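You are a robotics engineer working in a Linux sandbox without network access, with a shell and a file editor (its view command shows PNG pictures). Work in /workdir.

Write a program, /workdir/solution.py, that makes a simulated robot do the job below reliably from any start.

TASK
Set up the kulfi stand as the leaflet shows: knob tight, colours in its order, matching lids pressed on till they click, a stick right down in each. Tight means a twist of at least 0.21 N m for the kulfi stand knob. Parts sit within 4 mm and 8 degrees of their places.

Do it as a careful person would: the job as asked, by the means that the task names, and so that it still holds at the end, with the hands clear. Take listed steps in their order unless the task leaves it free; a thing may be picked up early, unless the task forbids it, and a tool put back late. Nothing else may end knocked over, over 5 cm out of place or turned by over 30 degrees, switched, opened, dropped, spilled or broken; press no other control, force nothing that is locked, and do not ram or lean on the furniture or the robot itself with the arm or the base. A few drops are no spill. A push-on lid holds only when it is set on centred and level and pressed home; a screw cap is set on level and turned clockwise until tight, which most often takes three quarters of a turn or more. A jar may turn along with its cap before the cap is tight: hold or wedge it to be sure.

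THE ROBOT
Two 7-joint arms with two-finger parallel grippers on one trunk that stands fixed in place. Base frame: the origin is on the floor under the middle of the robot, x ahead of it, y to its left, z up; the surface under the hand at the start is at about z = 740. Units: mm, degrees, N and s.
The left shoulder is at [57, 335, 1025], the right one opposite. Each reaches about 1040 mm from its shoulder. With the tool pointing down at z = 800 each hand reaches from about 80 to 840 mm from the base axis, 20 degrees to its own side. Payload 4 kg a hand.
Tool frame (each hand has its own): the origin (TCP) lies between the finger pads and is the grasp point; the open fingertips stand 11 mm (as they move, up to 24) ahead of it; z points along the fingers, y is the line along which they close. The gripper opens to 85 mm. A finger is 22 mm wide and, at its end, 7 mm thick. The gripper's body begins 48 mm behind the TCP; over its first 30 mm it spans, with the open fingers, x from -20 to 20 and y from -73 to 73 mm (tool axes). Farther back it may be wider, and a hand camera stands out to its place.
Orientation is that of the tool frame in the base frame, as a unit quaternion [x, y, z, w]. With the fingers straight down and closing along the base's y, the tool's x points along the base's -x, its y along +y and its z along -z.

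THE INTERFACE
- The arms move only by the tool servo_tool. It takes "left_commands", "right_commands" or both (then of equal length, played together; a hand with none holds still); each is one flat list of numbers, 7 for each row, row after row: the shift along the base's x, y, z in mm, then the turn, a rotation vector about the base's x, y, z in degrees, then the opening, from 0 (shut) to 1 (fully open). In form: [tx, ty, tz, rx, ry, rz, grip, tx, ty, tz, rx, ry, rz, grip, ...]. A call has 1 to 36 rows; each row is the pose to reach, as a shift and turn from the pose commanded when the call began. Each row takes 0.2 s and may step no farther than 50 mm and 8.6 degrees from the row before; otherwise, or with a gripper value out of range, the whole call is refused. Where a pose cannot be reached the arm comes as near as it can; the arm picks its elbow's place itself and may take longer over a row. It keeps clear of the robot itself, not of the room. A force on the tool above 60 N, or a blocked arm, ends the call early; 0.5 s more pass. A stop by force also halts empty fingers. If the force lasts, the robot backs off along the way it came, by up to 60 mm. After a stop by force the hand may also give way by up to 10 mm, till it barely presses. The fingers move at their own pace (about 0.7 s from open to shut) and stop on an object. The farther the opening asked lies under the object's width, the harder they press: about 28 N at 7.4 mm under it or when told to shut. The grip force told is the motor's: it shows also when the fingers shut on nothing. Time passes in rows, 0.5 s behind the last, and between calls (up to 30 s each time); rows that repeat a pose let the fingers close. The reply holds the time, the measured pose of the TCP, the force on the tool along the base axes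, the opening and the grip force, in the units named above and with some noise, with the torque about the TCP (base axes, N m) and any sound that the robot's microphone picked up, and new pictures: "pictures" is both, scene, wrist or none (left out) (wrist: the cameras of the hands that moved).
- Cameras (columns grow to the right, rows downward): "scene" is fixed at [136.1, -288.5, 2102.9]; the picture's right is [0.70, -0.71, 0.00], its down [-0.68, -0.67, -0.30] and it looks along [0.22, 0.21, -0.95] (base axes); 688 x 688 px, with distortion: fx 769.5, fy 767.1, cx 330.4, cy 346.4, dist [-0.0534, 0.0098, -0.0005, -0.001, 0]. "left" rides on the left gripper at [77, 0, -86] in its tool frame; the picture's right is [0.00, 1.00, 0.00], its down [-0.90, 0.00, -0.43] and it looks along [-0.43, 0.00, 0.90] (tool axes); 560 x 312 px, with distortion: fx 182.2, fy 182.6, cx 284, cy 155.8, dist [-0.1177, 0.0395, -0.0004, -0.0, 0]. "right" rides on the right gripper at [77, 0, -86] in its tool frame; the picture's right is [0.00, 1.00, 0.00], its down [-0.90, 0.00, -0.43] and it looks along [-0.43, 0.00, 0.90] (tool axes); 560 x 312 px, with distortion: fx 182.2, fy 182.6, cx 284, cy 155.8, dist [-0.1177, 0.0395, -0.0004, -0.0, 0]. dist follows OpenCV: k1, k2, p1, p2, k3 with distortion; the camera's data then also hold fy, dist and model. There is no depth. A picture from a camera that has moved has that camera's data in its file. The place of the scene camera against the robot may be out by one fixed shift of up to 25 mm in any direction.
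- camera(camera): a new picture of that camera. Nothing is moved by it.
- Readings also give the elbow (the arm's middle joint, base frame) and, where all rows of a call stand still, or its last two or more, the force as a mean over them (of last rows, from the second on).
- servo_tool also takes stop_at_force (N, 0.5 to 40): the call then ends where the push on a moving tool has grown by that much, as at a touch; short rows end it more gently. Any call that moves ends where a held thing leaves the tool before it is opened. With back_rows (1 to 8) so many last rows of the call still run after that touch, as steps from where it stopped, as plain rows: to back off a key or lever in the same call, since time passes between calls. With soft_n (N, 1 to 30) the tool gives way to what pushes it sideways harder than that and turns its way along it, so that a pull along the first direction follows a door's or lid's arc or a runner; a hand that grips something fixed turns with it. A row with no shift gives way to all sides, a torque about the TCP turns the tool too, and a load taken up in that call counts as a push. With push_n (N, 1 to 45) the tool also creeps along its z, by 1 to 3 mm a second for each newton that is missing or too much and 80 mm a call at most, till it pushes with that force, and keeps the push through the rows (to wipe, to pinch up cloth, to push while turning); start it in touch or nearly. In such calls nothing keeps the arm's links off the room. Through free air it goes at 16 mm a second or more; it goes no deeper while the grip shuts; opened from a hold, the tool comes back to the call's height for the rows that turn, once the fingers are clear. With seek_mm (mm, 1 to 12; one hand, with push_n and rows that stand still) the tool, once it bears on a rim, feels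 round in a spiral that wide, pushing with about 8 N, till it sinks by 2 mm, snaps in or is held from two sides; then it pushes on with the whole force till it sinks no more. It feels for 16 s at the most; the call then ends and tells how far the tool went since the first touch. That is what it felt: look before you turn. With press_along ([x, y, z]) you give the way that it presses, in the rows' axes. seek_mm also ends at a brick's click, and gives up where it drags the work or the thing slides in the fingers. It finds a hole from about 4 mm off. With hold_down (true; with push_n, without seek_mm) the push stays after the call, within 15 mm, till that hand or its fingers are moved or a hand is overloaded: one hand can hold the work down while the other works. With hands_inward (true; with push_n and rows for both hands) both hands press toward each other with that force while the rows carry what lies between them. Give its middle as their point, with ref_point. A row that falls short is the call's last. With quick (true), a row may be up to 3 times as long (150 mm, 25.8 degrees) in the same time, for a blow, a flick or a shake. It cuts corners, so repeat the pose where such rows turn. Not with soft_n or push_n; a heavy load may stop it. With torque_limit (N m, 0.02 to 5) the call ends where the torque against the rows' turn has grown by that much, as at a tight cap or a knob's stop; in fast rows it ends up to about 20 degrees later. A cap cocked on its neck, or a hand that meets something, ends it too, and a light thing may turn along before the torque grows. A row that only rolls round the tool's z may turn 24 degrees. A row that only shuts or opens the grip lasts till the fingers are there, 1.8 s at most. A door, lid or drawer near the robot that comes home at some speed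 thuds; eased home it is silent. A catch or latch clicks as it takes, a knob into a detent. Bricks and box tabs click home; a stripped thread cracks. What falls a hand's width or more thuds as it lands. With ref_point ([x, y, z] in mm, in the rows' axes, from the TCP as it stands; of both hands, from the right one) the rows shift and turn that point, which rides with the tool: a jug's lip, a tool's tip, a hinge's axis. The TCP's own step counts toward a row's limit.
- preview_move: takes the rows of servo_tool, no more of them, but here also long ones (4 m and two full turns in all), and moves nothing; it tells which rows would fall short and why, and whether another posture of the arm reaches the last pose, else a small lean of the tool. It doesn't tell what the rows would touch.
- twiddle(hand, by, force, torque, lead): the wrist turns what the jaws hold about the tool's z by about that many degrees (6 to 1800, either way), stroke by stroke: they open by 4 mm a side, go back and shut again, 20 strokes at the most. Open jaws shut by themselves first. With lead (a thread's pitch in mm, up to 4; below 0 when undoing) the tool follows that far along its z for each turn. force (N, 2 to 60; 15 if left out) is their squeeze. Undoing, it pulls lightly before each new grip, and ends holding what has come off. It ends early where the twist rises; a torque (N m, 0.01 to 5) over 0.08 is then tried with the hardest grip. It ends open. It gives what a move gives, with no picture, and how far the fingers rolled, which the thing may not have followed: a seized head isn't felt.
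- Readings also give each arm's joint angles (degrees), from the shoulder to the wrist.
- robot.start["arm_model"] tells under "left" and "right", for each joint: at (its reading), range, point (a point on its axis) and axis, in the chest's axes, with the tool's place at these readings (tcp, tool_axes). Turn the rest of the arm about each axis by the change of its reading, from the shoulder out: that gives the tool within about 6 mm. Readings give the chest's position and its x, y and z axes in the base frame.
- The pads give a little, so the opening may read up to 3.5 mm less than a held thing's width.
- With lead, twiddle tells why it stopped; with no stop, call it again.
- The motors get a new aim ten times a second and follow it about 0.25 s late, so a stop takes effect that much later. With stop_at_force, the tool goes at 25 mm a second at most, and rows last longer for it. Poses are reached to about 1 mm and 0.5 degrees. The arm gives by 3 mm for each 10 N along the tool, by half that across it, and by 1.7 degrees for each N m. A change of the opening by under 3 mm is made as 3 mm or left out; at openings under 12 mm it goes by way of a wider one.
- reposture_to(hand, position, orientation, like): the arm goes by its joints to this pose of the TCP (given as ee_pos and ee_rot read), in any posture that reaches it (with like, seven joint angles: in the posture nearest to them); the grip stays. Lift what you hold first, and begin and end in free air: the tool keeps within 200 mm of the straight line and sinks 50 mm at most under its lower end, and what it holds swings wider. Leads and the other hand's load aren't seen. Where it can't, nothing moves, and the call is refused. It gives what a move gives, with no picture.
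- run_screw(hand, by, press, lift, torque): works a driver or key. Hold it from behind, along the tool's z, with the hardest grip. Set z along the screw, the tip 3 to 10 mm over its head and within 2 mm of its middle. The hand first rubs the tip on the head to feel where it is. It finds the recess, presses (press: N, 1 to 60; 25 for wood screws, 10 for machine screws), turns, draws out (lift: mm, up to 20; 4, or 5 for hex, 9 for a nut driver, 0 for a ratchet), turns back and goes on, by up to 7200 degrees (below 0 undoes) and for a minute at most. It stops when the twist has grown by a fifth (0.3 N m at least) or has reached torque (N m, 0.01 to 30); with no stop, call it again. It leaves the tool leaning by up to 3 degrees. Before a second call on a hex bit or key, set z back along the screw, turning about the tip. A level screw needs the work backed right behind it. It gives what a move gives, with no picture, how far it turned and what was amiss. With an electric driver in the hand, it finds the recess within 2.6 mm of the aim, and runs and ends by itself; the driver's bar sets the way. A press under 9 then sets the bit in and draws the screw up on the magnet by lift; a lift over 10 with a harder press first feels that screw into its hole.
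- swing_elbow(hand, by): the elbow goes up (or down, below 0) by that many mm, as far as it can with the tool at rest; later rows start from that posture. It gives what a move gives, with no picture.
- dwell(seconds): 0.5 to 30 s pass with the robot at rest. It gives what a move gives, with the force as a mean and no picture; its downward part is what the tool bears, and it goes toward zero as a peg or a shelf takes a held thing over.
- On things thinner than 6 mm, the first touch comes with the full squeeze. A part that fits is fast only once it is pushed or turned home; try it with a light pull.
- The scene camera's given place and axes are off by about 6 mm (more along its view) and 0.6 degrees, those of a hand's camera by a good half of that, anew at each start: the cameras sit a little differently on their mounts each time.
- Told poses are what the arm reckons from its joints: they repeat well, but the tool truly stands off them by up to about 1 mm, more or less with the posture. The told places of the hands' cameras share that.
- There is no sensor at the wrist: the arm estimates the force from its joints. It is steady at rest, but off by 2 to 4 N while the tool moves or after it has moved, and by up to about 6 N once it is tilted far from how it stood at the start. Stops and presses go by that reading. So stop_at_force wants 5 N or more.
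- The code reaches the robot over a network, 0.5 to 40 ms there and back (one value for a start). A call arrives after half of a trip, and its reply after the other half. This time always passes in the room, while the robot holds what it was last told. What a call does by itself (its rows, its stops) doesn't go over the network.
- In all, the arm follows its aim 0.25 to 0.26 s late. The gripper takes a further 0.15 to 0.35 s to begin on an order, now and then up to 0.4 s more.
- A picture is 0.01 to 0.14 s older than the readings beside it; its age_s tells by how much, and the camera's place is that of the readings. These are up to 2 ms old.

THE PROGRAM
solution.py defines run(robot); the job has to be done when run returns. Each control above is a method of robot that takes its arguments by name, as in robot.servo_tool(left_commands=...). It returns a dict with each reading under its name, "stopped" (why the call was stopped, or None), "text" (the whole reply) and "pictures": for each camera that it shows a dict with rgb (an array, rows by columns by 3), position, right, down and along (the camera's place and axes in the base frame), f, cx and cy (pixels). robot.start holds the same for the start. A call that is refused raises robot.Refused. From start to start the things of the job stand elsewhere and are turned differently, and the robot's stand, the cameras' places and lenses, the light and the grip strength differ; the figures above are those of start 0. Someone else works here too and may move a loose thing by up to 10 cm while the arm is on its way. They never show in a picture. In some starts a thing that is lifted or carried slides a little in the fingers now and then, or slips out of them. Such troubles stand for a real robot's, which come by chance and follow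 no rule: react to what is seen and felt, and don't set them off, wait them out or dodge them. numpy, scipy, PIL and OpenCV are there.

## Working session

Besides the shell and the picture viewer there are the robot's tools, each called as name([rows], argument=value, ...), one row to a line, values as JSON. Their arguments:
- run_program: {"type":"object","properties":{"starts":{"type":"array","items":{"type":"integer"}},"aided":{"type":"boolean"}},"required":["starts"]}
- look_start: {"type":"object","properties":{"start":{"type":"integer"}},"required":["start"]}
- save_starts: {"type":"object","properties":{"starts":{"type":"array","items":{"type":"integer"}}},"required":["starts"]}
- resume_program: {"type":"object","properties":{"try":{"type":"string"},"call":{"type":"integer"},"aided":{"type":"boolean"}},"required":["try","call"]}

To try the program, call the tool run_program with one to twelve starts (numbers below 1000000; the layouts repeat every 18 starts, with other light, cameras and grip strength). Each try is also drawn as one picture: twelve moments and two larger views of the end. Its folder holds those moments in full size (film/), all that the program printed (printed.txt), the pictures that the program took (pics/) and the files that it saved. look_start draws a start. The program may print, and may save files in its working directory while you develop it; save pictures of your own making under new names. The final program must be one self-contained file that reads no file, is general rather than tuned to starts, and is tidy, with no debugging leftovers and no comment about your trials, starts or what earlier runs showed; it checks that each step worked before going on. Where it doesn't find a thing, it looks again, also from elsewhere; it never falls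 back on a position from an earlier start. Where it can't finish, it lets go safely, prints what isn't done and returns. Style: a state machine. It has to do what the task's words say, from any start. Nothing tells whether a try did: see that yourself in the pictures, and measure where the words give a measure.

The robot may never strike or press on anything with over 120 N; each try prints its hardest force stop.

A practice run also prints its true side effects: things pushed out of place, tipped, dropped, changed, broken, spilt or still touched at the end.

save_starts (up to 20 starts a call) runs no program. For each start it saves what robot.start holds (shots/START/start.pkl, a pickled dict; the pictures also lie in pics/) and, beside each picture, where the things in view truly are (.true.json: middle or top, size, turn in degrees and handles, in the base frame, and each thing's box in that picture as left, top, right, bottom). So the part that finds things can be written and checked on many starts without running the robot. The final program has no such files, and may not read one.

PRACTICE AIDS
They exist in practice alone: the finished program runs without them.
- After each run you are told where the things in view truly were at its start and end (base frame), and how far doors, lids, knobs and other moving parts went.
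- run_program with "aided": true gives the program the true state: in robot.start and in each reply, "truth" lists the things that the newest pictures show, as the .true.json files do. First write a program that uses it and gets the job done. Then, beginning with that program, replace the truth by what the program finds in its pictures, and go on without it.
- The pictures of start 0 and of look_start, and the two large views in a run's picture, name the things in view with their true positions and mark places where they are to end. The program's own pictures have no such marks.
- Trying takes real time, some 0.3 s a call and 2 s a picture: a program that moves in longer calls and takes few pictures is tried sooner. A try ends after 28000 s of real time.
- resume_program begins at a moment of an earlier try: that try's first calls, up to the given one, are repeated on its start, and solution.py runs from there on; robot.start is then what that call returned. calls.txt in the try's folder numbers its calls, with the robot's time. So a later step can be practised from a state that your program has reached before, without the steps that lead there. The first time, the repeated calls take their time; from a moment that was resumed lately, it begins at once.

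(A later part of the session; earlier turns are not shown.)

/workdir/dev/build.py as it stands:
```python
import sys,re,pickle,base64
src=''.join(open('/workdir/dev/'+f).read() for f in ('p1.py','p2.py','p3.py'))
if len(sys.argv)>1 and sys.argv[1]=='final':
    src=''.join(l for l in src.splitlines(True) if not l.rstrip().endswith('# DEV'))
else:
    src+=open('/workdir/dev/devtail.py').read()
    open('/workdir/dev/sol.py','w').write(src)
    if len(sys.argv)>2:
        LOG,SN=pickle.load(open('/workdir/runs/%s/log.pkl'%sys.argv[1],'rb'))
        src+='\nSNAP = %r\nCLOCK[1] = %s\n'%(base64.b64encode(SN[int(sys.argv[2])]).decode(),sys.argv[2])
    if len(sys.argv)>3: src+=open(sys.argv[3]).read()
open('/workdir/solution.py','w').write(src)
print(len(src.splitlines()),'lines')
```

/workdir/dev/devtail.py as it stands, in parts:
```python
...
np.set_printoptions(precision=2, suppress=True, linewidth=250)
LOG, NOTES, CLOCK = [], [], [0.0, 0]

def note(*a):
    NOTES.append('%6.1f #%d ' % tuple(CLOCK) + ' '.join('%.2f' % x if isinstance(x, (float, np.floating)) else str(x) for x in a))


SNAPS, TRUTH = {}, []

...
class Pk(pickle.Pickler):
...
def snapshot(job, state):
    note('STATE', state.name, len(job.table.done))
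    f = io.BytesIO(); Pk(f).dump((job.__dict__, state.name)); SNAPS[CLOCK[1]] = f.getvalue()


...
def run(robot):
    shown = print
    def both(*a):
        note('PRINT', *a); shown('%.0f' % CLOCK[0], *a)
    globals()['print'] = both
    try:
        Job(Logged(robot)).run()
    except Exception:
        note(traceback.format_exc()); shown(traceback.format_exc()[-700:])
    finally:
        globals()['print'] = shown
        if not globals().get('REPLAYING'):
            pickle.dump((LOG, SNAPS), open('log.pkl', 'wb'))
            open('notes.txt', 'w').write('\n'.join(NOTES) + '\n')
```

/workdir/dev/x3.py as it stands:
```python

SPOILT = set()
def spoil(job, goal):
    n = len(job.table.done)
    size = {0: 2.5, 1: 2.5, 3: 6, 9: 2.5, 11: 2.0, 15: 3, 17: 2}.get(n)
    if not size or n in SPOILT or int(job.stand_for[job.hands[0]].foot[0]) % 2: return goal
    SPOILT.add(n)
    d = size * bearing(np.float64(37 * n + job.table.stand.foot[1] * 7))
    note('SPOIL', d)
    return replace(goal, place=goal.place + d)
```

```bash
cd /workdir/dev; sed -n 431,860p p3.py
```

```text
            for aside in (330 - 2 * shift, 60 - shift):
                self.travel(Pose(np.array([ahead + shift, aside * hand.side, 1080]), 0, 20))
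                views.append(hand.view())
            if hand not in self.stand_for:
                self.calibrate(views[-1])
        return views

    def calibrate(self, view):
        """Corrects the working hand's camera on the bare stand, seen from four sides."""
        hand = self.hand
        foot = find_discs([view], grid(np.array([550, 0, TABLE]), 250, 250, 5)).get(STAND)
        if foot is None:
            raise Trouble('the stand is not in sight')
        views = [view]
        for swing, back in ((-95 * hand.side, 30), (0, 70), (95 * hand.side, 30)):
            heading = hand.azimuth(foot) + swing
            self.travel(Pose(foot + 175 * UP - back * bearing(heading), heading))
            views.append(hand.view())
        fit = fit_outline(views, hull_points(STAND.profile), 'light', foot, shift=(20, 20, 1), reach=8, camera=hand.camera)
        note('calibrate', hand.name, fit.support, fit.growth, fit.place, hand.camera.correction)  # DEV
        if fit.support < 0.8:
            hand.camera.correct(np.zeros(6))
            raise Trouble('the stand did not keep its place')
        foot = fit.place * (1, 1, 0) + TABLE * UP
        self.stand_for[hand] = Thing(STAND, 'light', foot, wrap(pattern_yaw(views, foot, STAND_RINGS) - 30, 60) + 30)
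        self.table.stand = replace(self.stand_for[hand])

    def align_scene(self, scene, views):
        """Corrects the scene camera on the stand and the plate, as the hands see them."""
        places = grid(self.table.stand.foot + (0, 100, 0), 300, 450, 5)
        discs = [(pictures, find_discs(pictures, places)) for pictures in ([scene], views)]
        if all(len(feet) == 2 for _, feet in discs):
            align(scene, *([fit_outline(pictures, hull_points(kind.profile), 'light', feet[kind]).place
                            for kind in (STAND, PLATE)] for pictures, feet in discs))

    def look_closely(self, place):
        """Three pictures of a place, from different sides."""
        self.use(self.hands[int(place[1] > 0)])
        hand, views = self.hand, []
        poses = hand.vantage(place, *map(np.ravel, np.meshgrid(HEADINGS, (-10, 10, 25))), 250)
        eyes = poses.carry(hand.camera.place[None])[:, 0]
        costs = self.awkwardness(hand, poses, hand.opening, self.table.posts()) + (25 - poses.lean) / 20
        for _ in range(3):
            self.travel(self.easiest_pose(poses, costs))
            views.append(hand.view())
            costs += 8 * np.exp(-(level_distance(eyes, views[-1].eye) / 100) ** 2)
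        return views

    def track_down(self, thing):
        """Looks for a lost thing where it may be; gives the step on whose seat it is found, if any."""
        least, sure = (0.35, 0.45) if thing.kind is KNOB else (0.5, 0.62)
        best = (least, None, None)
        for place in self.table.guesses(thing, self.overview):
            best = max(best, self.table.make_out(thing, self.look_closely(place), place), key=lambda entry: entry[0])
            if best[0] > sure:
                break
        if best[1] is None:
            print(f'a {thing.kind.name} is not in sight')
            return None
        step = self.table.enter(thing, *best[1:])
        note('FOUND', thing.kind.name, thing.look, thing.lie.name, 'match', best[0], 'middle', thing.middle, 'yaw', thing.yaw, 'tilt', thing.tilt, step and step[1], truth_near(thing))  # DEV
        return step

    # Taking

    def sight(self, thing, heading, lean):
        """Finds the thing anew from above, and from nearer; tells whether the plan for it still holds."""
        hand, poise = self.hand, thing.kind.bite + 22
        moved = self.table.locate_round(thing, hand.view(), 120)
        if moved is None:
            self.travel(hand.vantage(thing.foot, heading, lean, 330))
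            if self.table.locate_round(thing, hand.view(), 160) is None:
                thing.lie = Lie.LOST
                raise Trouble(f'the {thing.kind.name} is not where it was')
            self.travel(thing.grasp(heading, lean).raised(poise))
            moved = self.table.locate_round(thing, hand.view(), 8) or 0
        if moved < 10 and hand.place[2] > thing.grasp(heading, lean).place[2] + poise + 15:
            hand.follow(thing.grasp(heading, lean).raised(poise))
            moved = self.table.locate_round(thing, hand.view(), 120) or 0
        return moved < 10

    def grasp(self, thing, heading, lean):
        """Lowers the fingers round the thing and shuts them; tells whether they have it."""
        hand, kind, opening = self.hand, thing.kind, self.hand.opening
        goal = thing.grasp(heading, lean)
        hand.follow(goal.at_least(hand.place[2]))
        by_touch = 5 if kind is STICK and thing.lie is Lie.ASTRAY else 0
        left = hand.feel_down(goal.raised(-by_touch), slack=1.5 + 1.5 * by_touch) - by_touch
        note('grasp', 'left', left, 'err', hand.place - goal.place)  # DEV
        if left < 4 and level_distance(goal.place, hand.place) < 4:
            hand.grip(0)
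            note('shut', hand.width, hand.reading('gripper_force'), hand.place - goal.place)  # DEV
            if -3.5 < hand.width - kind.width < 3 and hand.width > 3:
                hand.hold, hand.clicked = Hold.taken(thing, replace(goal, place=hand.place)), False
                thing.lie = Lie.HELD
                return True
            hand.grip(opening)
        hand.follow(hand.pose.raised(kind.bite + 22))
        return False

    def lift(self):
        """Raises what was taken; near the table's edge on a slope toward its middle, where there is room."""
        hand, posts = self.hand, self.table.posts()
        low, points = hand.pose.raised(10), hand.points(0)
        top = low.at_least(self.clear_height(low, low, 0))
        run = np.clip(self.table.stand.foot[0] - 50 - low.place[0], 0, 120)
        slopes = (replace(top, place=top.place + share * run * bearing(angle))
                  for share in (1, 0.5) for angle in (0, 20, -20, 40, -40, 60, -60))
        gap = clearance(low.carry(points), posts, 8) - 1
        top = next((goal for goal in slopes if hand.strain(goal) < 3
                    and clearance(low.toward(goal, np.linspace(0, 1, 25)).carry(points), posts, 8).min() > gap), top)
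        note('lift', top.place - low.place)  # DEV
        if not hand.follow(low, top, stride=35):
            raise Trouble('the hand was stopped as it rose')

    # Setting

    def measure_hold(self, least=0.0):
        """Looks how the thing sits in the fingers, and notes a slide of at least so much; gives the view past it."""
        hand, hold, view = self.hand, self.hand.hold, self.hand.view()
        kind, turn = hold.thing.kind, hand.turn * hold.turn
        if kind in (PLATE, MOULD, LID):
            pinch = hand.carry(hold.foot + kind.pinch * hold.axis)
            fits = [fit_outline([view], hull_points(kind.profile) - kind.pinch * UP, hold.thing.look,
                                pinch + hand.turn.apply(slide), turn, shift=(1.5, 0.3, 1.5), tilt=(0.4, 1.5, 0), frame=hand.turn)
                    for slide in ((0, 0, 0), (4, 0, 0), (-4, 0, 0), (0, 0, 4))]
            fit = max(fits, key=lambda fit: fit.support + 0.12 * (fit is fits[0]))
            foot = fit.place - fit.turn.apply(kind.pinch * UP)
            note('hold', kind.name, least, 'sups', [round(float(f.support), 2) for f in fits], 'g', fit.growth, 'shift', hand.turn.inv().apply(fit.place - pinch), 'tilt', hand.turn.inv().apply((fit.turn * turn.inv()).as_rotvec(degrees=True)), 'w', hand.width)  # DEV
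            if fit.support > 0.5 and level_distance(foot, hand.carry(hold.foot)) >= least:
                if kind is PLATE:
                    yaw = pattern_yaw([view], foot, ((foot[2] + kind.height, HOLE_RADIUS),))
                    fit.turn = yawed(yaw - fit.turn.as_euler('ZYX', degrees=True)[0]) * fit.turn
                hand.hold = Hold(hold.thing, hand.turn.inv().apply(foot - hand.place), hand.turn.inv() * fit.turn)
        return hand.past_load(view)

    def measure_tip(self, heading):
        """Holds the stick upright against the bare table, and looks where its tip is."""
        hand, hold = self.hand, self.hand.hold
        sight = attitude(heading, hold.lean).apply(hold.foot - hand.camera.place)
        midway = (hand.place + self.table.stand.foot) / 2 * (1, 1, 0) + (OVER_ALL + 50) * UP
        spots = grid(midway, 160, 160, 20)
        rays = spots[:, None] + np.linspace(0, 160, 17)[:, None] * sight / -sight[2]
        poses = hold.pose_for(spots, heading)
        costs = (level_distance(spots, midway) / 10 - clearance(rays, self.table.posts(), 35) + 2 * hand.strain(poses)
                 + np.maximum(self.table.stand.foot[0] - 150 - rays[:, -1, 0], 0))
        self.travel(self.easiest_pose(poses, costs / 2))
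        view, pinch = hand.view(), hold.foot + STICK.pinch * hold.axis
        pixel = find_tip(view, *hand.carry([pinch, hold.foot]))
        if pixel is not None:
            tip = view.onto_level(pixel, hand.carry(hold.foot)[2])[0] - STICK.radius * bearing(heading)
            tip = hand.turn.inv().apply(tip - hand.place)
            hand.hold = Hold(hold.thing, tip, Rotation.align_vectors([pinch - tip], [hold.axis])[0] * hold.turn)
        note('tip', 'NOT SEEN' if pixel is None else hand.hold.foot - hold.foot, 'world', hand.carry(hand.hold.foot), truth_near(Thing(STICK, '', hand.carry(hand.hold.foot))))  # DEV

    def find_seat(self, heading):
        """Carries the held part to the stand, and looks for what it is set on; gives where its foot belongs."""
        hand, table, (kind, slot) = self.hand, self.table, self.step
        for distance in (200, 200, 300, 200):
            aim = table.seat(kind, slot) + (kind.entry - kind.seat) * UP
            if kind is PLATE:       # it is so wide that the camera has to look past it
                aside = bearing(heading + 90)
                aim = table.stand.foot + math.copysign(180, aside @ (hand.place - aim)) * aside + 50 * UP
            self.travel(hand.vantage(aim, heading, hand.hold.lean, distance))
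            view = self.measure_hold()
            foot = table.locate_built(SUPPORT[kind], slot, view) if kind in SUPPORT else None
            if foot is not None:
                return foot + (kind.seat - SUPPORT[kind].seat) * UP
            if table.locate_stand([view]) < 10 and kind not in SUPPORT:
                if kind is PLATE and level_distance(table.stand.foot, self.stand_for[hand].foot) < 2.5:
                    table.stand = replace(self.stand_for[hand])
                return table.seat(kind, slot)
        raise Trouble(f'the place for the {kind.name} is not in sight')

    def seat_pose(self, foot, heading):
        """The pose, near this heading, at which the held part stands on a foot; the plate with its holes in line."""
        hold = self.hand.hold
        if hold.thing.kind is PLATE:
            held_yaw = (attitude(heading, hold.lean) * hold.turn).as_euler('ZYX', degrees=True)[0]
            heading += wrap(self.table.stand.yaw - held_yaw, 60)
        return hold.pose_for(foot, heading)

    def set_down(self, foot, heading):
        """Lowers the held part onto its seat, feeling for the way in if need be; tells whether it got there."""
        hand, (kind, slot) = self.hand, self.step
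        goal, poise = self.seat_pose(foot, heading), kind.entry - kind.seat + 8
        self.travel(goal.raised(poise))
        hand.follow(goal.raised(poise))
        view = self.measure_hold(least=1.5)
        lid = self.table.locate_built(LID, slot, view) if kind is STICK else None
        goal = self.seat_pose(foot if lid is None else lid + (STICK.seat - LID.seat) * UP, goal.heading)
        goal = spoil(self, goal)  # DEV
        if not hand.follow(goal.raised(poise)) or level_distance(hand.place, goal.place) > 4:
            self.misses.append((hand, goal))
            return False
        left = hand.feel_down(goal.raised(-8), slack=10.5) - 8
        note('set down', kind.name, 'left', left, 'err', (hand.place - goal.place)[:2], 'F', hand.reading('ft_force'), hand.reply['stopped'] is not None)  # DEV
        if left > kind.slack:
            hand.send(np.zeros((3, 7)), push_n=8, seek_mm=4, press_along=[0, 0, -1])
            note('seek', hand.place - goal.place, hand.reply['text'][-300:])  # DEV
            left = hand.feel_down(hand.pose.raised(goal.place[2] - 8 - hand.place[2]), slack=10.5) - 8
            note('after seek', left)  # DEV
        return abs(left) <= kind.slack or hand.clicked

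    def let_go(self, margin):
        """Opens the fingers, and lifts them off the part."""
        hand, kind = self.hand, self.hand.hold.thing.kind
        hand.release(kind.width + margin)
        hand.follow(hand.pose.raised(kind.bite + 45))

    def find_built(self):
        """The foot of the mould or lid just set, seen from two sides if need be."""
        hand, (kind, slot) = self.hand, self.step
        foot = self.table.locate_built(kind, slot, hand.view())
        if foot is None:
            top = self.table.seat(kind, slot) + kind.height * UP
            ahead = hand.azimuth(top)
            self.travel(hand.vantage(top, ahead - math.copysign(50, hand.pose.heading - ahead), 0, 200))
            foot = self.table.locate_built(kind, slot, hand.view())
        if foot is None:
            raise Trouble(f'the {kind.name} is not in its place')
        return foot

    def touch_top(self, top, opening, poise):
        """Sets the fingertips on something from so far above; gives by how much it is higher than this point."""
        hand = self.hand
        poses = Pose(np.tile(top, (len(HEADINGS), 1)), HEADINGS).raised(tip_reach(opening))
        costs = self.awkwardness(hand, poses, opening, self.table.posts(step=self.step))
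        goal = self.easiest_pose(poses, costs + np.abs(HEADINGS - hand.pose.heading) / 100)
        self.travel(goal.raised(poise + 10), opening)
        hand.follow(goal.raised(poise))
        return hand.feel_down(goal.raised(-8), slack=11) - 8

    def stroke(self):
        """Presses the knob, so that the stand stays put, and turns it as far as the wrist goes; tells if it is tight."""
        hand, push, opening = self.hand, 10 * GIVE, KNOB.width + 10
        hand.grip(0)
        if abs(hand.width - KNOB.width) > 5:
            hand.grip(opening)
            raise Trouble('the knob is not on the stud')
        hand.send([[0, 0, -push, 0, 0, 0, 0]])
        ahead, before, twists = hand.azimuth(hand.place), hand.twist, []
        turns = np.arange(12, max(hand.pose.heading - ahead + 135, 13), 12)
        stopped = hand.send([[0, 0, -THREAD_PITCH * turn / 360, 0, 0, -turn, 0] for turn in turns], torque_limit=0.35)['stopped']
        note('stroke', hand.pose.heading - ahead, hand.place, 'F', hand.reading('ft_force'), 'M', before, hand.twist, 'w', hand.width, bool(stopped))  # DEV
        if stopped:
            hand.send([[0, 0, -push, 0, 0, 0, 0]])
        if stopped or hand.twist - before > TIGHT:
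            for _ in range(3):
                hand.send([[0, 0, 0, 0, 0, -turn, 0] for turn in (2, 4, 4)])
                twists.append(hand.twist)
        hand.grip(opening)
        if twists: note('nudges', twists, 'open', hand.twist)  # DEV
        tight = bool(twists) and np.mean(twists[1:]) - hand.twist > TIGHT
        back = 0 if tight else ahead + 130 - hand.pose.heading
        hand.send([[0, 0, push, 0, 0, turn, opening] for turn in np.linspace(0, back, 2 + int(abs(back) / 23))])
        return tight

    def complete(self):
        self.table.loose.remove(self.part)
        self.table.done.add(self.step)
        self.entries.clear()
        self.misses.clear()
        return State.FETCH if self.table.open_steps() else State.DONE

    # The states

    def unfold(self):
        for hand in self.hands:
            hand.unfold()
        return State.SURVEY

    def survey(self):
        """Looks over the whole table: reads the leaflet, and takes or checks the stock."""
        table = self.table
        scene = View(self.robot.camera(camera='scene')['pictures']['scene'], self.scene_camera)
        views = self.look_round()
        if not table.order:
            orders = Counter(filter(None, map(read_leaflet, views + [scene])))
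            note('leaflet', orders)  # DEV
            if not orders:
                raise Trouble('the leaflet is not legible')
            table.order = orders.most_common(1)[0][0]
        if table.loose:
            table.locate_stand(views)
        else:
            self.align_scene(scene, views)
        self.overview = views + [scene] * bool(self.scene_camera.correction.any())
        table.leaflet = find_leaflet(self.overview, table.stand.foot)
        if not table.locate_rack(self.overview) and not table.rack:
            raise Trouble('the stick rack is not in sight')
        (table.check_stock if table.loose else table.take_stock)(self.overview)
        return State.HUNT

    def hunt(self):
        """Looks for the lost parts, the bulky ones first."""
        lost = [thing for thing in self.table.loose if thing.lie is Lie.LOST]
        for thing in sorted(lost, key=lambda thing: (PLATE, MOULD, LID, KNOB, STICK).index(thing.kind)):
            step = self.track_down(thing)
            if step:
                self.part, self.step, self.hand.clicked = thing, step, False
                return FINISHING[thing.kind]
        return State.FETCH

    def fetch(self):
        """Takes a part for the next step of the leaflet."""
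        kind = self.table.open_steps()[0][0]
        things = [thing for thing in self.table.loose if thing.kind is kind and thing.known]
        self.searches = 0 if things else self.searches + 1
        if not things:
            return State.SET_ASIDE if self.searches < SEARCHES else State.GIVE_UP
        option = self.plan(things)
        thing, heading, lean = option.thing, option.pose.heading, option.pose.lean
        self.travel(option.pose.raised(kind.bite + 22), max(kind.width + 14, 24))
        if thing.lie is Lie.READY and not self.sight(thing, heading, lean):
            return State.FETCH
        if not self.grasp(thing, heading, lean):
            again = any(level_distance(pose.place, option.pose.place) < 20 for _, pose in self.misses)
            self.misses.append((self.hand, option.pose))
            if thing.lie is Lie.READY and not again:
                return State.FETCH
            thing.lie = Lie.LOST
            raise Trouble(f'the {kind.name} could not be taken')
        self.part, self.step = thing, option.step
        self.lift()
        return State.PLACE if option.step else State.SET_ASIDE

    def place(self):
        """Brings the held part onto its seat, and lets go of it."""
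        hand, kind = self.hand, self.part.kind
        for _ in range(3):
            heading = self.easiest_pose(*self.seatings(hand, hand.hold, self.step, hand.pose.heading)).heading
            if kind is STICK:
                self.measure_tip(heading)
            if self.set_down(self.find_seat(heading), heading):
                break
        else:
            raise Trouble(f'the {kind.name} does not go into its place')
        if kind.push:
            hand.press(kind.push)
            note('press', hand.clicked, hand.place, hand.width)  # DEV
        self.let_go(9)
        return FINISHING[kind]

    def check_plate(self):
        """Sees that the plate's holes stand over the stand's rings; else it is taken off again."""
        stand = self.table.stand
        turn = wrap(pattern_yaw([self.hand.view()], stand.foot, PLATE_HOLES) - stand.yaw, 60)
        note('plate turn', turn)  # DEV
        if abs(turn) < 4:
            return self.complete()
        self.part.put(self.table.seat(*self.step) + PLATE.height / 2 * UP, UP, Lie.ASTRAY)
        return State.FETCH

    def tighten(self):
        """Turns the knob clockwise, stroke by stroke, till its twist is felt."""
        hand = self.hand
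        seated = Thing(KNOB, 'dark', self.table.seat(*self.step))
        goal = seated.grasp(hand.azimuth(seated.foot) + 130, 0)
        self.travel(goal, KNOB.width + 14)
        if hand.feel_down(goal, slack=1.5) > 3 or not any(self.stroke() for _ in range(16)):
            raise Trouble('the knob does not come tight')
        hand.follow(hand.pose.raised(55))
        return self.complete()

    def check_mould(self):
        self.find_built()
        return self.complete()

    def press_lid(self):
        """Presses a lid that has not clicked yet with the fingertips, on both sides of its collar."""
        hand = self.hand
        if not hand.clicked:
            foot = self.find_built()
            left = self.touch_top(foot + LID.height * UP, 26, 14)
            for force in (24, 36):
                if not hand.clicked:
                    hand.press(force)
            note('press home', hand.clicked, left)  # DEV
            hand.follow(hand.pose.raised(40))
            if not hand.clicked:
                self.part.put(foot + (LID.height / 2 + np.clip(left, 0, 6)) * UP, UP, Lie.ASTRAY)
                return State.FETCH
        return self.complete()

    def push_stick(self):
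        """Pushes the stick down by its top, and feels that this stands at the right height."""
        hand, seat = self.hand, self.table.seat(*self.step)
        poise = max(self.part.foot[2] - seat[2], 0) + 12
        left = self.touch_top(self.part.middle * (1, 1, 0) + (seat[2] + STICK.height) * UP, 0, poise)
        note('push stick', left)  # DEV
        hand.follow(hand.pose.raised(poise + 25))
        if abs(left) > 3.5:
            raise Trouble('the stick is not right down')
        return self.complete()

    def set_aside(self):
        """Sets what is held down on a free spot, as upright as it can be, and brings the arm back to rest."""
        hand = self.hand
        if hand.hold:
            goal = self.easiest_pose(*self.restings(hand, hand.hold))
            note('aside', hand.hold.thing.kind.name, goal, 'tilt', wrap(hand.hold.lean - goal.lean))  # DEV
            self.travel(goal)
            hand.follow(goal.raised(25))
            left = hand.feel_down(goal.raised(-4), slack=8)
            note('aside left', left - 4)  # DEV
            self.let_go(14)
        hand.follow(*self.route(hand.rest, hand.opening))
        return State.UNFOLD

    def finish(self):
        try:
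            self.set_aside()
        except (Trouble, self.robot.Refused) as trouble:
            print(f'clearing the hands: {trouble}')
        missing = [kind.name if slot is None else f'{kind.name} {slot + 1}' for kind, slot in self.table.open_steps()]
        print('not done: ' + ', '.join(missing) if missing else 'the kulfi stand is set up')


def run(robot):
    Job(robot).run()
```

```bash
cd /workdir; ls -la runs/020_start19/; free -m; cat /sys/fs/cgroup/memory.max 2>/dev/null; cat /sys/fs/cgroup/memory.events 2>/dev/null; df -h /workdir; du -sh runs; nproc
```

```text
total 2293932
drwxr-xr-x  4 agent agent       4096 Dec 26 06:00 .
drwxr-xr-x 78 agent agent       4096 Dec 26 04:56 ..
-rw-r--r--  1 agent agent      11534 Jan  1  1970 calls.txt
drwxr-xr-x  2 agent agent       4096 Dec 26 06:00 film
-rw-r--r--  1 agent agent    1106321 Jan  1  1970 film.png
-rw-r--r--  1 agent agent 2347704333 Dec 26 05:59 log.pkl
-rw-r--r--  1 agent agent      21522 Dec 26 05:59 notes.txt
drwxr-xr-x  2 agent agent      12288 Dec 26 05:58 pics
-rw-r--r--  1 agent agent         31 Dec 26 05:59 printed.txt
-rw-r--r--  1 agent agent      98058 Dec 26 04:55 solution.py
               total        used        free      shared  buff/cache   available
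Mem:            3984         357        3457          13         396        3626
Swap:              0           0           0
Filesystem      Size  Used Avail Use% Mounted on
/dev/vda        252G  5.1G   77G   7% /
3.6G	runs
2
```

```bash
cd /workdir; cut -c1-230 runs/020_start19/notes.txt | grep -v "locate \|STATE\|built \|stand \| hold \|check \|rack " | head -230
```

```text
  31.7 #14 calibrate right 1.00 -0.11 [576.72  38.13 739.78] [ 3.26 -3.52 -6.53 -0.46 -0.13 -0.44]
  52.5 #26 calibrate left 1.00 0.34 [577.09  38.9  740.2 ] [-2.5  -2.09  0.19 -0.05 -0.33  0.29]
  52.5 #26 leaflet Counter({('pink', 'green', 'yellow', 'pink', 'green', 'yellow'): 1})
  52.5 #26 stock plate light [(1.0, [675.0, 363.0])]
  52.5 #26 stock mould pink [(0.85, [434.0, 164.0]), (0.82, [421.0, 314.0])]
  52.5 #26 stock mould green [(0.74, [522.0, 201.0]), (0.72, [782.0, 55.0])]
  52.5 #26 stock mould yellow [(0.94, [488.0, 319.0]), (0.86, [441.0, 406.0])]
  52.5 #26 stock lid pink [(0.97, [617.0, -220.0]), (0.95, [527.0, -217.0])]
  52.5 #26 stock lid green [(0.97, [590.0, -334.0]), (0.8, [477.0, -101.0])]
  52.5 #26 stock lid yellow [(0.97, [597.0, -122.0]), (0.84, [447.0, -268.0])]
  52.5 #26 stock knob dark [(0.77, [408.0, -48.0])]
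  52.5 #27 plan plate light READY to None cost 1.75 left lean 0 heading 0.00 from [675.09 363.   740.  ] holdlean 0.00
  65.3 #33 grasp left -0.06 err [-0.04 -0.26 -0.06]
  66.9 #34 shut 25.70 40.1 [0.66 0.04 0.64]
  66.9 #34 lift [ 0.    0.   98.35]
  74.9 #41 SPOIL [ 0.1 -2.5  0. ]
  79.6 #44 set down plate left 2.23 err [0.04 0.58] F [0.8 1.3 2. ] True
  82.0 #47 plate turn -0.40
  82.0 #48 plan knob dark READY to None cost 0.97 left lean 0 heading -50.00 from [408.09 -48.   740.  ] holdlean 0.00
  89.9 #54 grasp left -0.08 err [-0.35  0.08 -0.08]
  91.7 #55 shut 31.60 39.8 [-0.25  0.08  0.12]
  91.7 #55 lift [118.89   0.   102.  ]
  99.8 #62 SPOIL [ 1.   -2.29  0.  ]
 102.5 #64 set down knob left 1.30 err [-0.09  1.06] F [-0.1 -1.4  0.8] True
 120.7 #72 stroke -133.69 [577.2  36.7 847.1] F [-5.1  0.9 12.9] M 0.11 -0.05 w 32.40 False
 137.9 #77 stroke -133.91 [578.   36.8 846. ] F [-2.8  1.1  9.7] M -0.13 0.04 w 30.00 False
 157.1 #82 stroke -106.75 [578.3  36.6 845.1] F [ 1.1 -1.6  1. ] M -0.18 0.05 w 30.00 True
 164.2 #87 nudges [0.02, 0.19, 0.03] open 0.03
 178.5 #91 stroke -133.92 [577.9  36.4 842.9] F [-3.5  0.9  9.9] M -0.08 -0.10 w 32.40 False
 194.8 #96 stroke -134.15 [577.6  36.3 842.6] F [-2.8 -0.5 11.5] M -0.01 0.07 w 32.40 False
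 210.4 #101 stroke -133.80 [578.7  36.6 841.3] F [-1.2  0.5  9.6] M -0.06 0.02 w 30.00 False
 224.7 #106 stroke 23.24 [578.8  36.1 841.9] F [ 1.1 -1.2  0.9] M -0.16 0.06 w 30.00 True
 231.8 #111 nudges [-0.13, 0.35, 0.05] open 0.01
 242.4 #115 stroke -134.07 [579.2  36.2 839.6] F [-2.5  0.1 10.4] M 0.00 -0.03 w 32.40 False
 323.4 #120 stroke -132.63 [579.   36.1 836.7] F [ 1.6 -1.5  2.4] M 0.16 0.18 w 30.00 True
 360.6 #125 nudges [0.67, 0.53, 0.29] open -0.12
 363.3 #128 plan mould pink READY to 0 cost 1.08 left lean 5 heading -20.00 from [434.09 164.   740.  ] holdlean 5.00
 375.4 #133 grasp left 0.12 err [ 0.07 -0.29  0.12]
 378.2 #134 shut 41.00 39.8 [ 0.17 -0.39  0.42]
 378.2 #134 lift [ 93.33   0.   102.03]
 422.5 #143 set down mould left 0.89 err [-0.21  0.34] F [ 0.9 -0.6  1.5] True
 425.2 #147 plan mould green READY to 1 cost 1.57 left lean 10 heading -30.00 from [522.09 201.   740.  ] holdlean 10.00
 433.1 #151 grasp left -0.81 err [-0.15  0.   -0.81]
 434.6 #152 shut 41.30 39.9 [-0.25  0.   -0.61]
 434.6 #152 lift [ 10.85   0.   102.03]
 443.5 #159 SPOIL [ 5.93 -0.92  0.  ]
 448.4 #161 set down mould left 1.28 err [-0.71  0.84] F [-0.4 -1.4  1.7] True
 451.2 #165 plan mould pink READY to 3 cost 1.69 left lean 0 heading 0.00 from [421.09 314.   740.  ] holdlean 0.00
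 460.0 #169 grasp left -0.10 err [-0.13 -0.62 -0.1 ]
 462.0 #170 shut 41.00 39.9 [-0.03 -0.72  0.2 ]
 462.0 #170 lift [ 85.81 -72.   102.  ]
 476.7 #179 set down mould left 1.35 err [-0.57 -0.09] F [-0.7 -1.4  0.2] True
 479.8 #183 plan mould yellow READY to 5 cost 1.81 left lean 0 heading 0.00 from [488.09 319.   740.  ] holdlean 0.00
 488.1 #187 grasp left 0.90 err [-0.49  0.1   0.9 ]
 490.1 #188 shut 41.00 39.8 [-0.49  0.    1.1 ]
 490.1 #188 lift [ 49.6   0.  102. ]
 505.0 #197 set down mould left 0.82 err [0.45 0.63] F [-1.3  1.8  2.2] True
 507.8 #201 plan mould yellow READY to 2 cost 2.51 left lean 5 heading -20.00 from [441.09 406.   740.  ] holdlean 5.00
 516.3 #205 grasp left 0.02 err [0.25 0.44 0.02]
 518.5 #206 shut 41.70 40.0 [0.45 0.34 0.42]
 518.5 #206 lift [ 95.46   0.   102.05]
 534.1 #215 set down mould left 0.88 err [-0.97  0.52] F [ 0.2 -0.4  1.4] True
 537.0 #219 plan mould green READY to 4 cost 5.05 left lean 25 heading -20.00 from [782.09  55.   740.  ] holdlean 25.00
 545.2 #223 grasp left -0.75 err [ 0.05  0.17 -0.75]
 548.0 #224 shut 41.70 39.5 [ 0.15  0.07 -0.35]
 548.0 #224 lift [  0.     0.   102.03]
 562.9 #233 set down mould left 0.41 err [-1.03 -0.49] F [-0.1 -1.3  2.6] True
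 565.7 #237 plan lid yellow READY to 5 cost 2.81 left lean 10 heading -50.00 from [ 597.09 -122.    740.  ] holdlean 10.00
 671.4 #243 grasp left -0.27 err [ 0.15  0.68 -0.27]
 682.4 #244 shut 49.10 40.2 [ 0.15  0.68 -0.07]
 682.4 #244 lift [  0.     0.   102.02]
 702.2 #254 set down lid left 2.79 err [-0.2  -0.02] F [-0.2 -1.6  2.1] True
 704.5 #255   ! {'heard': 'snap'}
 704.5 #255 press True [591.6  95.  849. ] 49.10
 707.3 #258 plan lid pink READY to 0 cost 3.70 left lean 15 heading -50.00 from [ 527.09 -217.    740.  ] holdlean 15.00
 716.8 #264 grasp left -0.09 err [-0.03  0.27 -0.09]
 718.6 #265 shut 48.80 38.6 [ 0.07  0.27 -0.09]
 718.6 #265 lift [ 11.     0.   102.04]
 728.9 #272 SPOIL [-2.38 -0.76  0.  ]
 735.2 #276 set down lid left 6.70 err [1.32 0.24] F [ 2.1 -1.7  2.8] True
 752.6 #277   ! {'the left tool went since the first touch': [1.8, 6.5, -4.6]}
 752.6 #277 seek [3.42 6.74 1.9 ] 6, 23.1, 96.7, -5.8, 71.0, 12.3]
right_elbow: [155.1, -367.1, 1433.0]
left joints allow a turn about the tool's z of: [160.0, -260.0]
the left tool went since the first touch: [1.8, 6.5, -4.6]
chest position: [-0.3, -0.1, 1024.9]
chest axes: [[1.0, 0.0, 0.0004], [0.0, 1.0, 0.0], [-0.0004, 0.0, 1.0]]
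 754.1 #278   ! {'heard': 'snap'}
 754.1 #278 after seek 0.40
 756.4 #279 press True [641.8  61.6 848.3] 48.80
 763.6 #283 plan lid green READY to 1 cost 3.70 right lean 10 heading 90.00 from [ 477.09 -101.    740.  ] holdlean 10.00
 775.4 #290 grasp left -0.07 err [ 0.44  0.07 -0.07]
 777.4 #291 shut 49.10 39.5 [0.44 0.17 0.03]
 777.4 #291 lift [ 58.3   0.  102.2]
 789.2 #300 set down lid left 1.40 err [0.53 0.12] F [ 0.5 -0.1  2. ] True
 791.6 #301   ! {'heard': 'snap'}
 791.6 #301 press True [629.1  -9.  849.6] 49.10
 794.6 #304 plan lid yellow READY to 2 cost 3.24 right lean -5 heading 10.00 from [ 447.09 -268.    740.  ] holdlean -5.00
 803.7 #310 grasp left 0.14 err [0.08 0.14 0.14]
 805.7 #311 shut 48.80 39.8 [0.08 0.14 0.14]
 805.7 #311 lift [ 86.9    0.   102.02]
 815.2 #318 SPOIL [ 0.06 -2.    0.  ]
 821.6 #322 set down lid left 2.60 err [0.36 0.48] F [0.8 1.6 2.6] True
 823.9 #323   ! {'heard': 'snap'}
 823.9 #323 press True [575.7 -29.2 848.8] 48.80
 826.8 #326 plan lid pink READY to 3 cost 3.29 right lean 0 heading 10.00 from [ 617.09 -220.    740.  ] holdlean 0.00
 835.1 #332 grasp left 0.22 err [-0.51  0.25  0.22]
 837.1 #333 shut 49.10 39.5 [-0.51  0.35  0.22]
 837.1 #333 lift [  0.     0.   102.01]
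 850.5 #342 set down lid left 1.93 err [-0.08  0.47] F [1.2 0.5 3.4] True
 852.8 #343   ! {'heard': 'snap'}
 852.8 #343 press True [526.5  10.1 848.2] 47.60
 856.1 #346 plan lid green READY to 4 cost 3.40 right lean 5 heading 0.00 from [ 590.09 -334.    740.  ] holdlean 5.00
 866.2 #352 grasp left 0.34 err [-0.1  -0.34  0.34]
 868.0 #353 shut 49.10 39.2 [-0.   -0.44  0.44]
 868.0 #353 lift [  0.     0.   102.11]
 881.0 #362 set down lid left 1.74 err [ 0.24 -0.17] F [1.  0.7 2.5] True
 884.0 #363   ! {'heard': 'snap'}
 884.0 #363 press True [534.1  70.8 851. ] 49.10
 887.6 #366 plan stick cane READY to 0 cost 2.76 right lean 20 heading 20.00 from [721.03 -73.1  748.  ] holdlean 20.00
 895.9 #370 grasp left -0.68 err [-0.16  0.32 -0.68]
 897.2 #371 shut 5.50 37.3 [-0.36  0.22 -0.08]
 897.2 #371 lift [ 0.    0.   94.02]
 902.5 #376 tip [-1.18 -0.07 -0.43] world [650.1  -81.76 902.62] TRUE [651.0, -81.0, 969.0] tilt 0 d [-0.9 -0.8 -1.4]
 914.6 #383 set down stick left -1.35 err [0.5  0.39] F [-0.8  0.8  2.7] True
 923.0 #389 push stick -1.19
 926.2 #391 plan stick cane READY to 5 cost 2.85 right lean 15 heading 20.00 from [ 731.02 -111.68  748.  ] holdlean 15.00
 934.2 #395 grasp left -0.12 err [-0.52 -0.16 -0.12]
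 935.7 #396 shut 5.50 37.4 [-0.42 -0.16  0.08]
 935.7 #396 lift [ 0.  0. 94.]
 940.5 #401 tip [-2.65  0.02 -0.71] world [654.83 -81.46 901.7 ] TRUE [656.0, -80.0, 967.0] tilt 0 d [-1.2 -1.5 -0.3]
 976.7 #406 SPOIL [1.51 2.59 0.  ]
 983.1 #408 set down stick left -0.04 err [0.77 0.04] F [-0.8  0.3  1.8] True
 991.8 #414 push stick -1.29
 993.4 #416 plan stick cane READY to 1 cost 2.87 right lean 15 heading 20.00 from [ 741.78 -150.1   748.  ] holdlean 15.00
1002.2 #420 grasp left 0.08 err [-0.14 -0.55  0.08]
1003.8 #421 shut 5.50 37.2 [-0.14 -0.15  0.48]
1003.8 #421 lift [ 0.    0.   93.99]
1008.7 #426 tip [-3.01  0.05 -0.8 ] world [658.69 -81.96 902.69] TRUE [661.0, -80.0, 968.0] tilt 0 d [-2.3 -2.  -0.3]
1021.1 #433 set down stick left 0.05 err [0.93 0.83] F [-0.3  1.4  3.3] True
1030.1 #439 push stick -1.29
1031.6 #441 plan stick cane READY to 4 cost 3.08 right lean 15 heading 10.00 from [ 751.15 -188.79  748.  ] holdlean 15.00
1039.5 #445 grasp left -0.22 err [ 0.24 -0.27 -0.22]
1041.0 #446 shut 5.50 37.1 [ 0.14  0.13 -0.32]
1041.0 #446 lift [ 0.  0. 94.]
1046.0 #451 tip [-3.02 -0.02 -0.8 ] world [663.94 -79.01 901.99] TRUE [667.0, -78.0, 967.0] tilt 2 d [-3.1 -1.  -0. ]
1052.5 #456 SPOIL [-1.38  1.45  0.  ]
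1058.8 #458 set down stick left 0.04 err [1.67 0.82] F [-0.3 -0.4  1.9] True
1067.1 #464 push stick -1.29
1068.6 #466 plan stick cane READY to 2 cost 3.44 right lean 15 heading 10.00 from [ 761.04 -227.91  748.  ] holdlean 15.00
1076.6 #470 grasp left -0.32 err [-0.39 -0.18 -0.32]
1078.7 #471 shut 5.50 37.3 [-0.29 -0.18  0.18]
1078.7 #471 lift [ 0.    0.   94.04]
1083.9 #476 tip [-2.04 -0.2  -0.54] world [669.   -98.65 902.09] TRUE [670.0, -98.0, 966.0] tilt 0 d [-1.  -0.6  1.1]
1096.3 #483 set down stick left 0.34 err [-0.13 -0.22] F [-0.3 -1.   3.4] True
1104.4 #489 push stick -1.29
1105.9 #491 plan stick cane READY to 3 cost 3.69 right lean 20 heading 10.00 from [ 770.88 -266.1   748.  ] holdlean 20.00
1113.5 #495 grasp left -0.68 err [-1.04 -0.1  -0.68]
1115.0 #496 shut 5.50 37.5 [-0.94 -0.2  -0.48]
1115.0 #496 lift [ 0.  0. 94.]
1120.2 #501 tip [-1.91 -0.09 -0.7 ] world [ 673.97 -117.23  902.01] TRUE [675.0, -117.0, 967.0] tilt 0 d [-1.  -0.2  0. ]
1133.0 #508 set down stick left 0.38 err [0.83 0.56] F [ 0.  -0.3  2.6] True
1141.8 #514 push stick -1.09
```

```bash
cd /workdir/dev; cat rp.py; cat lg.py; cat ev.py; cat u1.py | head -60; cat mont.py; ls
```

```text
import pickle,glob,json,sys,os,numpy as np,cv2
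from scipy.spatial.transform import Rotation as R
def load(run):
    LOG,SN=pickle.load(open('/workdir/runs/%s/log.pkl'%run,'rb'))
    files=sorted(glob.glob('/workdir/runs/%s/pics/*.png'%run),key=lambda f:int(os.path.basename(f).split('_')[0]))
    files=[f for f in files if not os.path.basename(f).startswith('000_')]
    pics={};k=0;last=LOG[0][2];state={}
    for i,(n,kw,r) in enumerate(LOG):
        if isinstance(r,str): continue
        if 'left_ee_pos' in r: last=r
        if n=='camera':
            assert files[k].endswith(kw['camera']+'.png'),(files[k],kw)
            pics[i]=files[k];k+=1;state[i]=last
    return LOG,SN,pics,state
if __name__=='__main__':
    LOG,SN,pics,state=load(sys.argv[1])
    print(' '.join(pics[int(i)] for i in sys.argv[2:]))
import pickle,sys,numpy as np
np.set_printoptions(precision=2,suppress=True,linewidth=200)
LOG,SN=pickle.load(open('/workdir/runs/%s/log.pkl'%sys.argv[1],'rb'))
for i in range(int(sys.argv[2]),int(sys.argv[3])+1):
    n,kw,r=LOG[i]
    if isinstance(r,str): print(i,n,r); continue
    hands=[h for h in('left','right') if h+'_commands' in kw or kw.get('hand')==h]
    print('#',i,n,{k:v for k,v in kw.items() if 'commands' not in k},'t',r.get('time'))
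    for h in hands:
        if h+'_commands' in kw and len(sys.argv)>4: print(np.array(kw[h+'_commands']).reshape(-1,7))
        print('   ',h,r[h+'_ee_pos'],'w',r[h+'_gripper_width'],'f',r[h+'_gripper_force'],'F',r[h+'_ft_force'],r['stopped'],r.get('heard'))
from rp import *
import io,importlib
import sol as S
from sol import *
def job_at(SN,i):
    k=max([c for c in SN if c<=i and c>20] or [min(c for c in SN if c>20)])
    class Up(pickle.Unpickler):
        def persistent_load(s,k): return None if k=='robot' else getattr(S,k[6:]) if k.startswith('class ') else S.KINDS[k]
    return Up(io.BytesIO(SN[k])).load()[0]
def mkview(LOG,SN,pics,state,i,cams=None):
    h=LOG[i][1]['camera']; p=dict(LOG[i][2]['pictures'][h]); p['rgb']=cv2.imread(pics[i])[...,::-1]
    d=job_at(SN,i)
    if h=='scene': return View(p,d['scene_camera'])
    cam=[x for x in d['hands'] if x.name==h][0].camera; s=state[i]
    return View(p,cam,np.array(s[h+'_ee_pos']),R.from_quat(s[h+'_ee_rot']),s[h+'_gripper_width'])
import pickle,time
from sol import *
class Fake:
    class Refused(Exception): pass
    def __init__(s,k):
        s.start=pickle.load(open('/workdir/shots/%d/start.pkl'%k,'rb')); s.r=dict(s.start)
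    def preview_move(s,**kw): return {'text':'ok'}
    def servo_tool(s,**kw):
        for h in('left','right'):
            if h+'_commands' in kw:
                rows=np.array(kw[h+'_commands']).reshape(-1,7); assert len(rows)<=36
                prev=np.zeros(7)
                for row in rows:
                    assert np.linalg.norm(row[:3]-prev[:3])<=50.01
                    a=np.degrees((Rotation.from_rotvec(row[3:6],degrees=True)*Rotation.from_rotvec(prev[3:6],degrees=True).inv()).magnitude()); assert a<8.6 or (np.abs(row[3:5]).max()<1e-6 and a<24),a
                    prev=row
                s.r=dict(s.r); s.r[h+'_ee_pos']=np.add(s.r[h+'_ee_pos'],row[:3]); s.r[h+'_ee_rot']=(Rotation.from_rotvec(row[3:6],degrees=True)*Rotation.from_quat(s.r[h+'_ee_rot'])).as_quat()
                if row[6]>0: s.r[h+'_gripper_width']=row[6]*85
                else: s.r[h+'_gripper_width']=s.w
        s.r['stopped']=None; return s.r
    def reposture_to(s,hand,position,orientation,like):
        s.r=dict(s.r); s.r[hand+'_ee_pos']=position; s.r[hand+'_ee_rot']=orientation; return s.r
def mk():
    rob=Fake(0); job=Job(rob); job.unfold(); T=job.table
    T.stand=Thing(STAND,'light',np.array([540,-43,740.]),30); T.order=('pink','green','yellow')*2
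    T.rack=Fit(np.array([632,-354,780.]),yawed(62),1,0); T.leaflet=np.array([780,0,740.])+LEAFLET_FACE
    T.loose=[Thing(STICK,'cane',h) for h in T.rack_holes()]+[Thing(PLATE,'light',np.array([541,195,740.])),Thing(KNOB,'dark',np.array([391,-119,740.]))]
    T.loose+=[Thing(MOULD,c,np.array([*p,740.])) for c,p in zip(T.order,[(279,263),(452,352),(352,271),(395,140),(320,168),(353,32)])]
    T.loose+=[Thing(LID,c,np.array([*p,740.])) for c,p in zip(T.order,[(300,-280),(350,-200),(450,-170),(420,-350),(480,-260),(350,-400)])]
    return rob,job,T
def go(rob,job,things):
    t=time.time(); o=job.plan(things); t=time.time()-t; rob.w=o.thing.kind.width
    job.travel(o.pose.raised(30),o.thing.kind.width+14); assert job.grasp(o.thing,o.pose.heading,o.pose.lean); job.lift()
    job.part,job.step=o.thing,o.step
    print([n[11:] for n in NOTES if 'plan' in n or 'lift' in n],'%.1fs'%t); NOTES.clear(); return o
if __name__=='__main__':
    rob,job,T=mk()
    while T.open_steps():
        k=T.open_steps()[0][0]; o=go(rob,job,[x for x in T.loose if x.kind is k]); h=job.hand
        p=job.easiest_pose(*job.seatings(h,h.hold,job.step,h.pose.heading)); job.travel(p); h.follow(p); job.let_go(9)
        assert np.linalg.norm(o.thing.foot-T.seat(*o.step))<0.5,(o.thing.foot,T.seat(*o.step)); job.complete()
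    for kind,look,mid,axis in [(MOULD,'pink',(480,300,758),(0.99,0,0.1)),(MOULD,'pink',(480,300,758),(-0.99,0,0.1)),(MOULD,'pink',(400,400,758),(0,0.99,0.1)),(LID,'pink',(400,-270,752.5),(0,0,-1)),(LID,'pink',(400,-270,752.5),(0.3,0.1,-0.95)),
        (KNOB,'dark',(380,-50,753),(0,0,-1)),(KNOB,'dark',(380,-50,755.7),(1,0,0)),(STICK,'cane',(520,-420,742.7),(1,0,0)),(STICK,'cane',(520,-420,742.7),(0,1,0)),(STICK,'cane',(720,-420,742.7),(1,-0.2,0)),(STICK,'cane',(450,-250,742.7),(1,0.2,0))]:
        rob,job,T=mk()
        if kind is not KNOB: T.done={s for s in STEPS if (PLATE,KNOB,MOULD,LID,STICK).index(s[0])<(PLATE,KNOB,MOULD,LID,STICK).index(kind)}
        T.loose=[x for x in T.loose if any((x.kind,x.look)==(s[0],T.look(*s)) for s in T.open_steps())]
        th=[x for x in T.loose if (x.kind,x.look)==(kind,look)][0]; print('---',kind.name,mid,axis)
        for n in range(3):
            T.enter(th,np.array(mid,float),unit(np.array(axis,float)))
            if th.lie is Lie.READY: break
            o=go(rob,job,[th])
            if o.step: break
            job.set_aside(); print('    ',[n[11:] for n in NOTES if 'aside ' in n][0],'->',th.middle,th.tilt); NOTES.clear()
            mid,axis=th.middle,th.axis
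            if kind is LID and th.tilt<70: break
import sys,cv2,numpy as np
def mont(ims,out,cols=3,scale=1.0):
    ims=[cv2.resize(i,None,fx=scale,fy=scale,interpolation=cv2.INTER_CUBIC) for i in ims]
    H=max(i.shape[0] for i in ims);W=max(i.shape[1] for i in ims)
    rows=(len(ims)+cols-1)//cols
    o=np.zeros((rows*H,cols*W,3),np.uint8)
    for k,i in enumerate(ims):
        o[k//cols*H:k//cols*H+i.shape[0],k%cols*W:k%cols*W+i.shape[1]]=i
    cv2.imwrite(out,o)
if __name__=='__main__':
    mont([cv2.imread(f) for f in sys.argv[4:]],sys.argv[1],int(sys.argv[2]),float(sys.argv[3]))
base.py
build.py
c1.py
c2.py
c3.py
c4.py
c5.py
c6.py
cal1.py
cases.pkl
data.py
devtail.py
e1.py
e2.py
e3.py
e4.py
e5.py
e6.py
e7.py
e8.py
ev.py
ev2.py
ev3.py
fixL6.npy
fixR6.npy
held.py
lg.py
m1.py
m2.py
mont.py
old
p1.py
p2.py
p3.py
rp.py
sol.py
t1.py
t19.py
t2.py
t20.py
t21.py
tv.py
u1.py
v19.py
vis0.py
x1.py
x2.py
x3.py
```

```bash
cd /workdir/dev; rm /workdir/runs/020_start19/log.pkl
python - <<'E'
s=open('devtail.py').read()
s=s.replace("""    NOTES.append('%6.1f #%d ' % tuple(CLOCK) + ' '.join('%.2f' % x if isinstance(x, (float, np.floating)) else str(x) for x in a))
""","""    NOTES.append('%6.1f #%d ' % tuple(CLOCK) + ' '.join('%.2f' % x if isinstance(x, (float, np.floating)) else str(x) for x in a))
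    if LIVE: open('notes.txt', 'a').write(NOTES[-1] + '\\n')
""")
s=s.replace("LOG, NOTES, CLOCK = [], [], [0.0, 0]","import resource\nLOG, NOTES, CLOCK, LIVE = [], [], [0.0, 0], []")
s=s.replace("""    note('STATE', state.name, len(job.table.done))
    f = io.BytesIO(); Pk(f).dump((job.__dict__, state.name)); SNAPS[CLOCK[1]] = f.getvalue()
""","""    note('STATE', state.name, len(job.table.done), 'MB', resource.getrusage(0).ru_maxrss // 1024, 'cpu', time.process_time())
    f = io.BytesIO(); Pk(f).dump((dict(job.__dict__, overview=[]), state.name)); SNAPS[CLOCK[1]] = f.getvalue()
""")
s=s.replace("""    shown = print
""","""    shown = print
    LIVE.append(1)
""")
s=s.replace("""            open('notes.txt', 'w').write('\\n'.join(NOTES) + '\\n')
""","")
open('devtail.py','w').write(s)
E
grep -n "reply" p2.py | head -30; sed -n 318,338p p1.py
```

```text
212:        self.reply = robot.start
220:        return np.array(self.reply[f'{self.name}_{key}'], float)
293:        self.reply = self.robot.servo_tool(**{f'{self.name}_commands': rows.ravel().tolist()}, **options)
294:        self.clicked |= 'snap' in str(self.reply.get('heard'))
297:            if 'left the tool' in str(self.reply['stopped']) or self.width < 0.8 * kind.width - 2:
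300:        return self.reply
318:            if self.reply['stopped'] or np.linalg.norm(self.place - place) > 40:
359:        self.reply = self.robot.reposture_to(hand=self.name, position=self.rest.place.tolist(),
    at, normals = view.project(on), unit(sides[rows, side][..., ::-1] * (1, -1))
    contrast = sample(image, at - inside * normals) - 0.75 * sample(image, at + outside * normals)
    seen = view.sees(on)
    return np.array([(contrast * seen).mean(1), seen.mean(1)])


def pose_match(views, kind, look, middles, axes, marks=()):
    """How well the views bear out the outline, and the marks, of a thing with each of these middles and axes."""
    across = unit(np.cross(axes, (0.6, 0.48, 0.64)))
    frames = np.stack([across, np.cross(axes, across), axes], axis=1)

    def placed(profile, count):
        return middles[:, None] + (hull_points(profile, count) - kind.height / 2 * UP) @ frames

    bodies, borne_out, in_view = placed(kind.profile, 8 if kind is STICK else 20), 0, 0
    bleed = 0.6 if look in COLOURS else 0
    for view in views:
        shares = hull_match(view, view.patches(look, 2 * kind.radius), bodies, 1.1 - bleed, 1.3 + bleed)
        borne_out, in_view = borne_out + shares[0], in_view + shares[1]
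        for height, radius, side, mark, weight in marks:
            ring = placed(((height, radius),), 6)
```

```bash
cd /workdir/dev; python build.py; cat x3.py >> /workdir/solution.py; python u1.py | tail -5
```

```text
1914 lines
['lan stick cane ASTRAY to 3 cost 2.68 right lean 65 heading 100.00 from [ 448.71 -215.99  742.7 ] holdlean -25.00', 'ift [ 18.74   0.   107.  ]'] 3.2s
--- stick (450, -250, 742.7) (1, 0.2, 0)
['lan stick cane ASTRAY to ASIDE cost 3.52 right lean -10 heading 10.00 from [ 513.74 -237.25  742.7 ] holdlean -100.00', 'ift [ 89.74   0.   107.  ]'] 1.8s
     side stick Pose(place=array([ 414.63, -483.93,  766.59]), heading=np.float64(60.0), lean=np.float64(-10.0)) tilt -90.00 -> [ 440.  -440.   743.7] 90.00000000000001
['lan stick cane ASTRAY to 4 cost 3.58 left lean 65 heading -110.00 from [ 407.5  -496.29  742.7 ] holdlean -25.00', 'ift [ 18.28   6.65 107.  ]'] 3.0s
```

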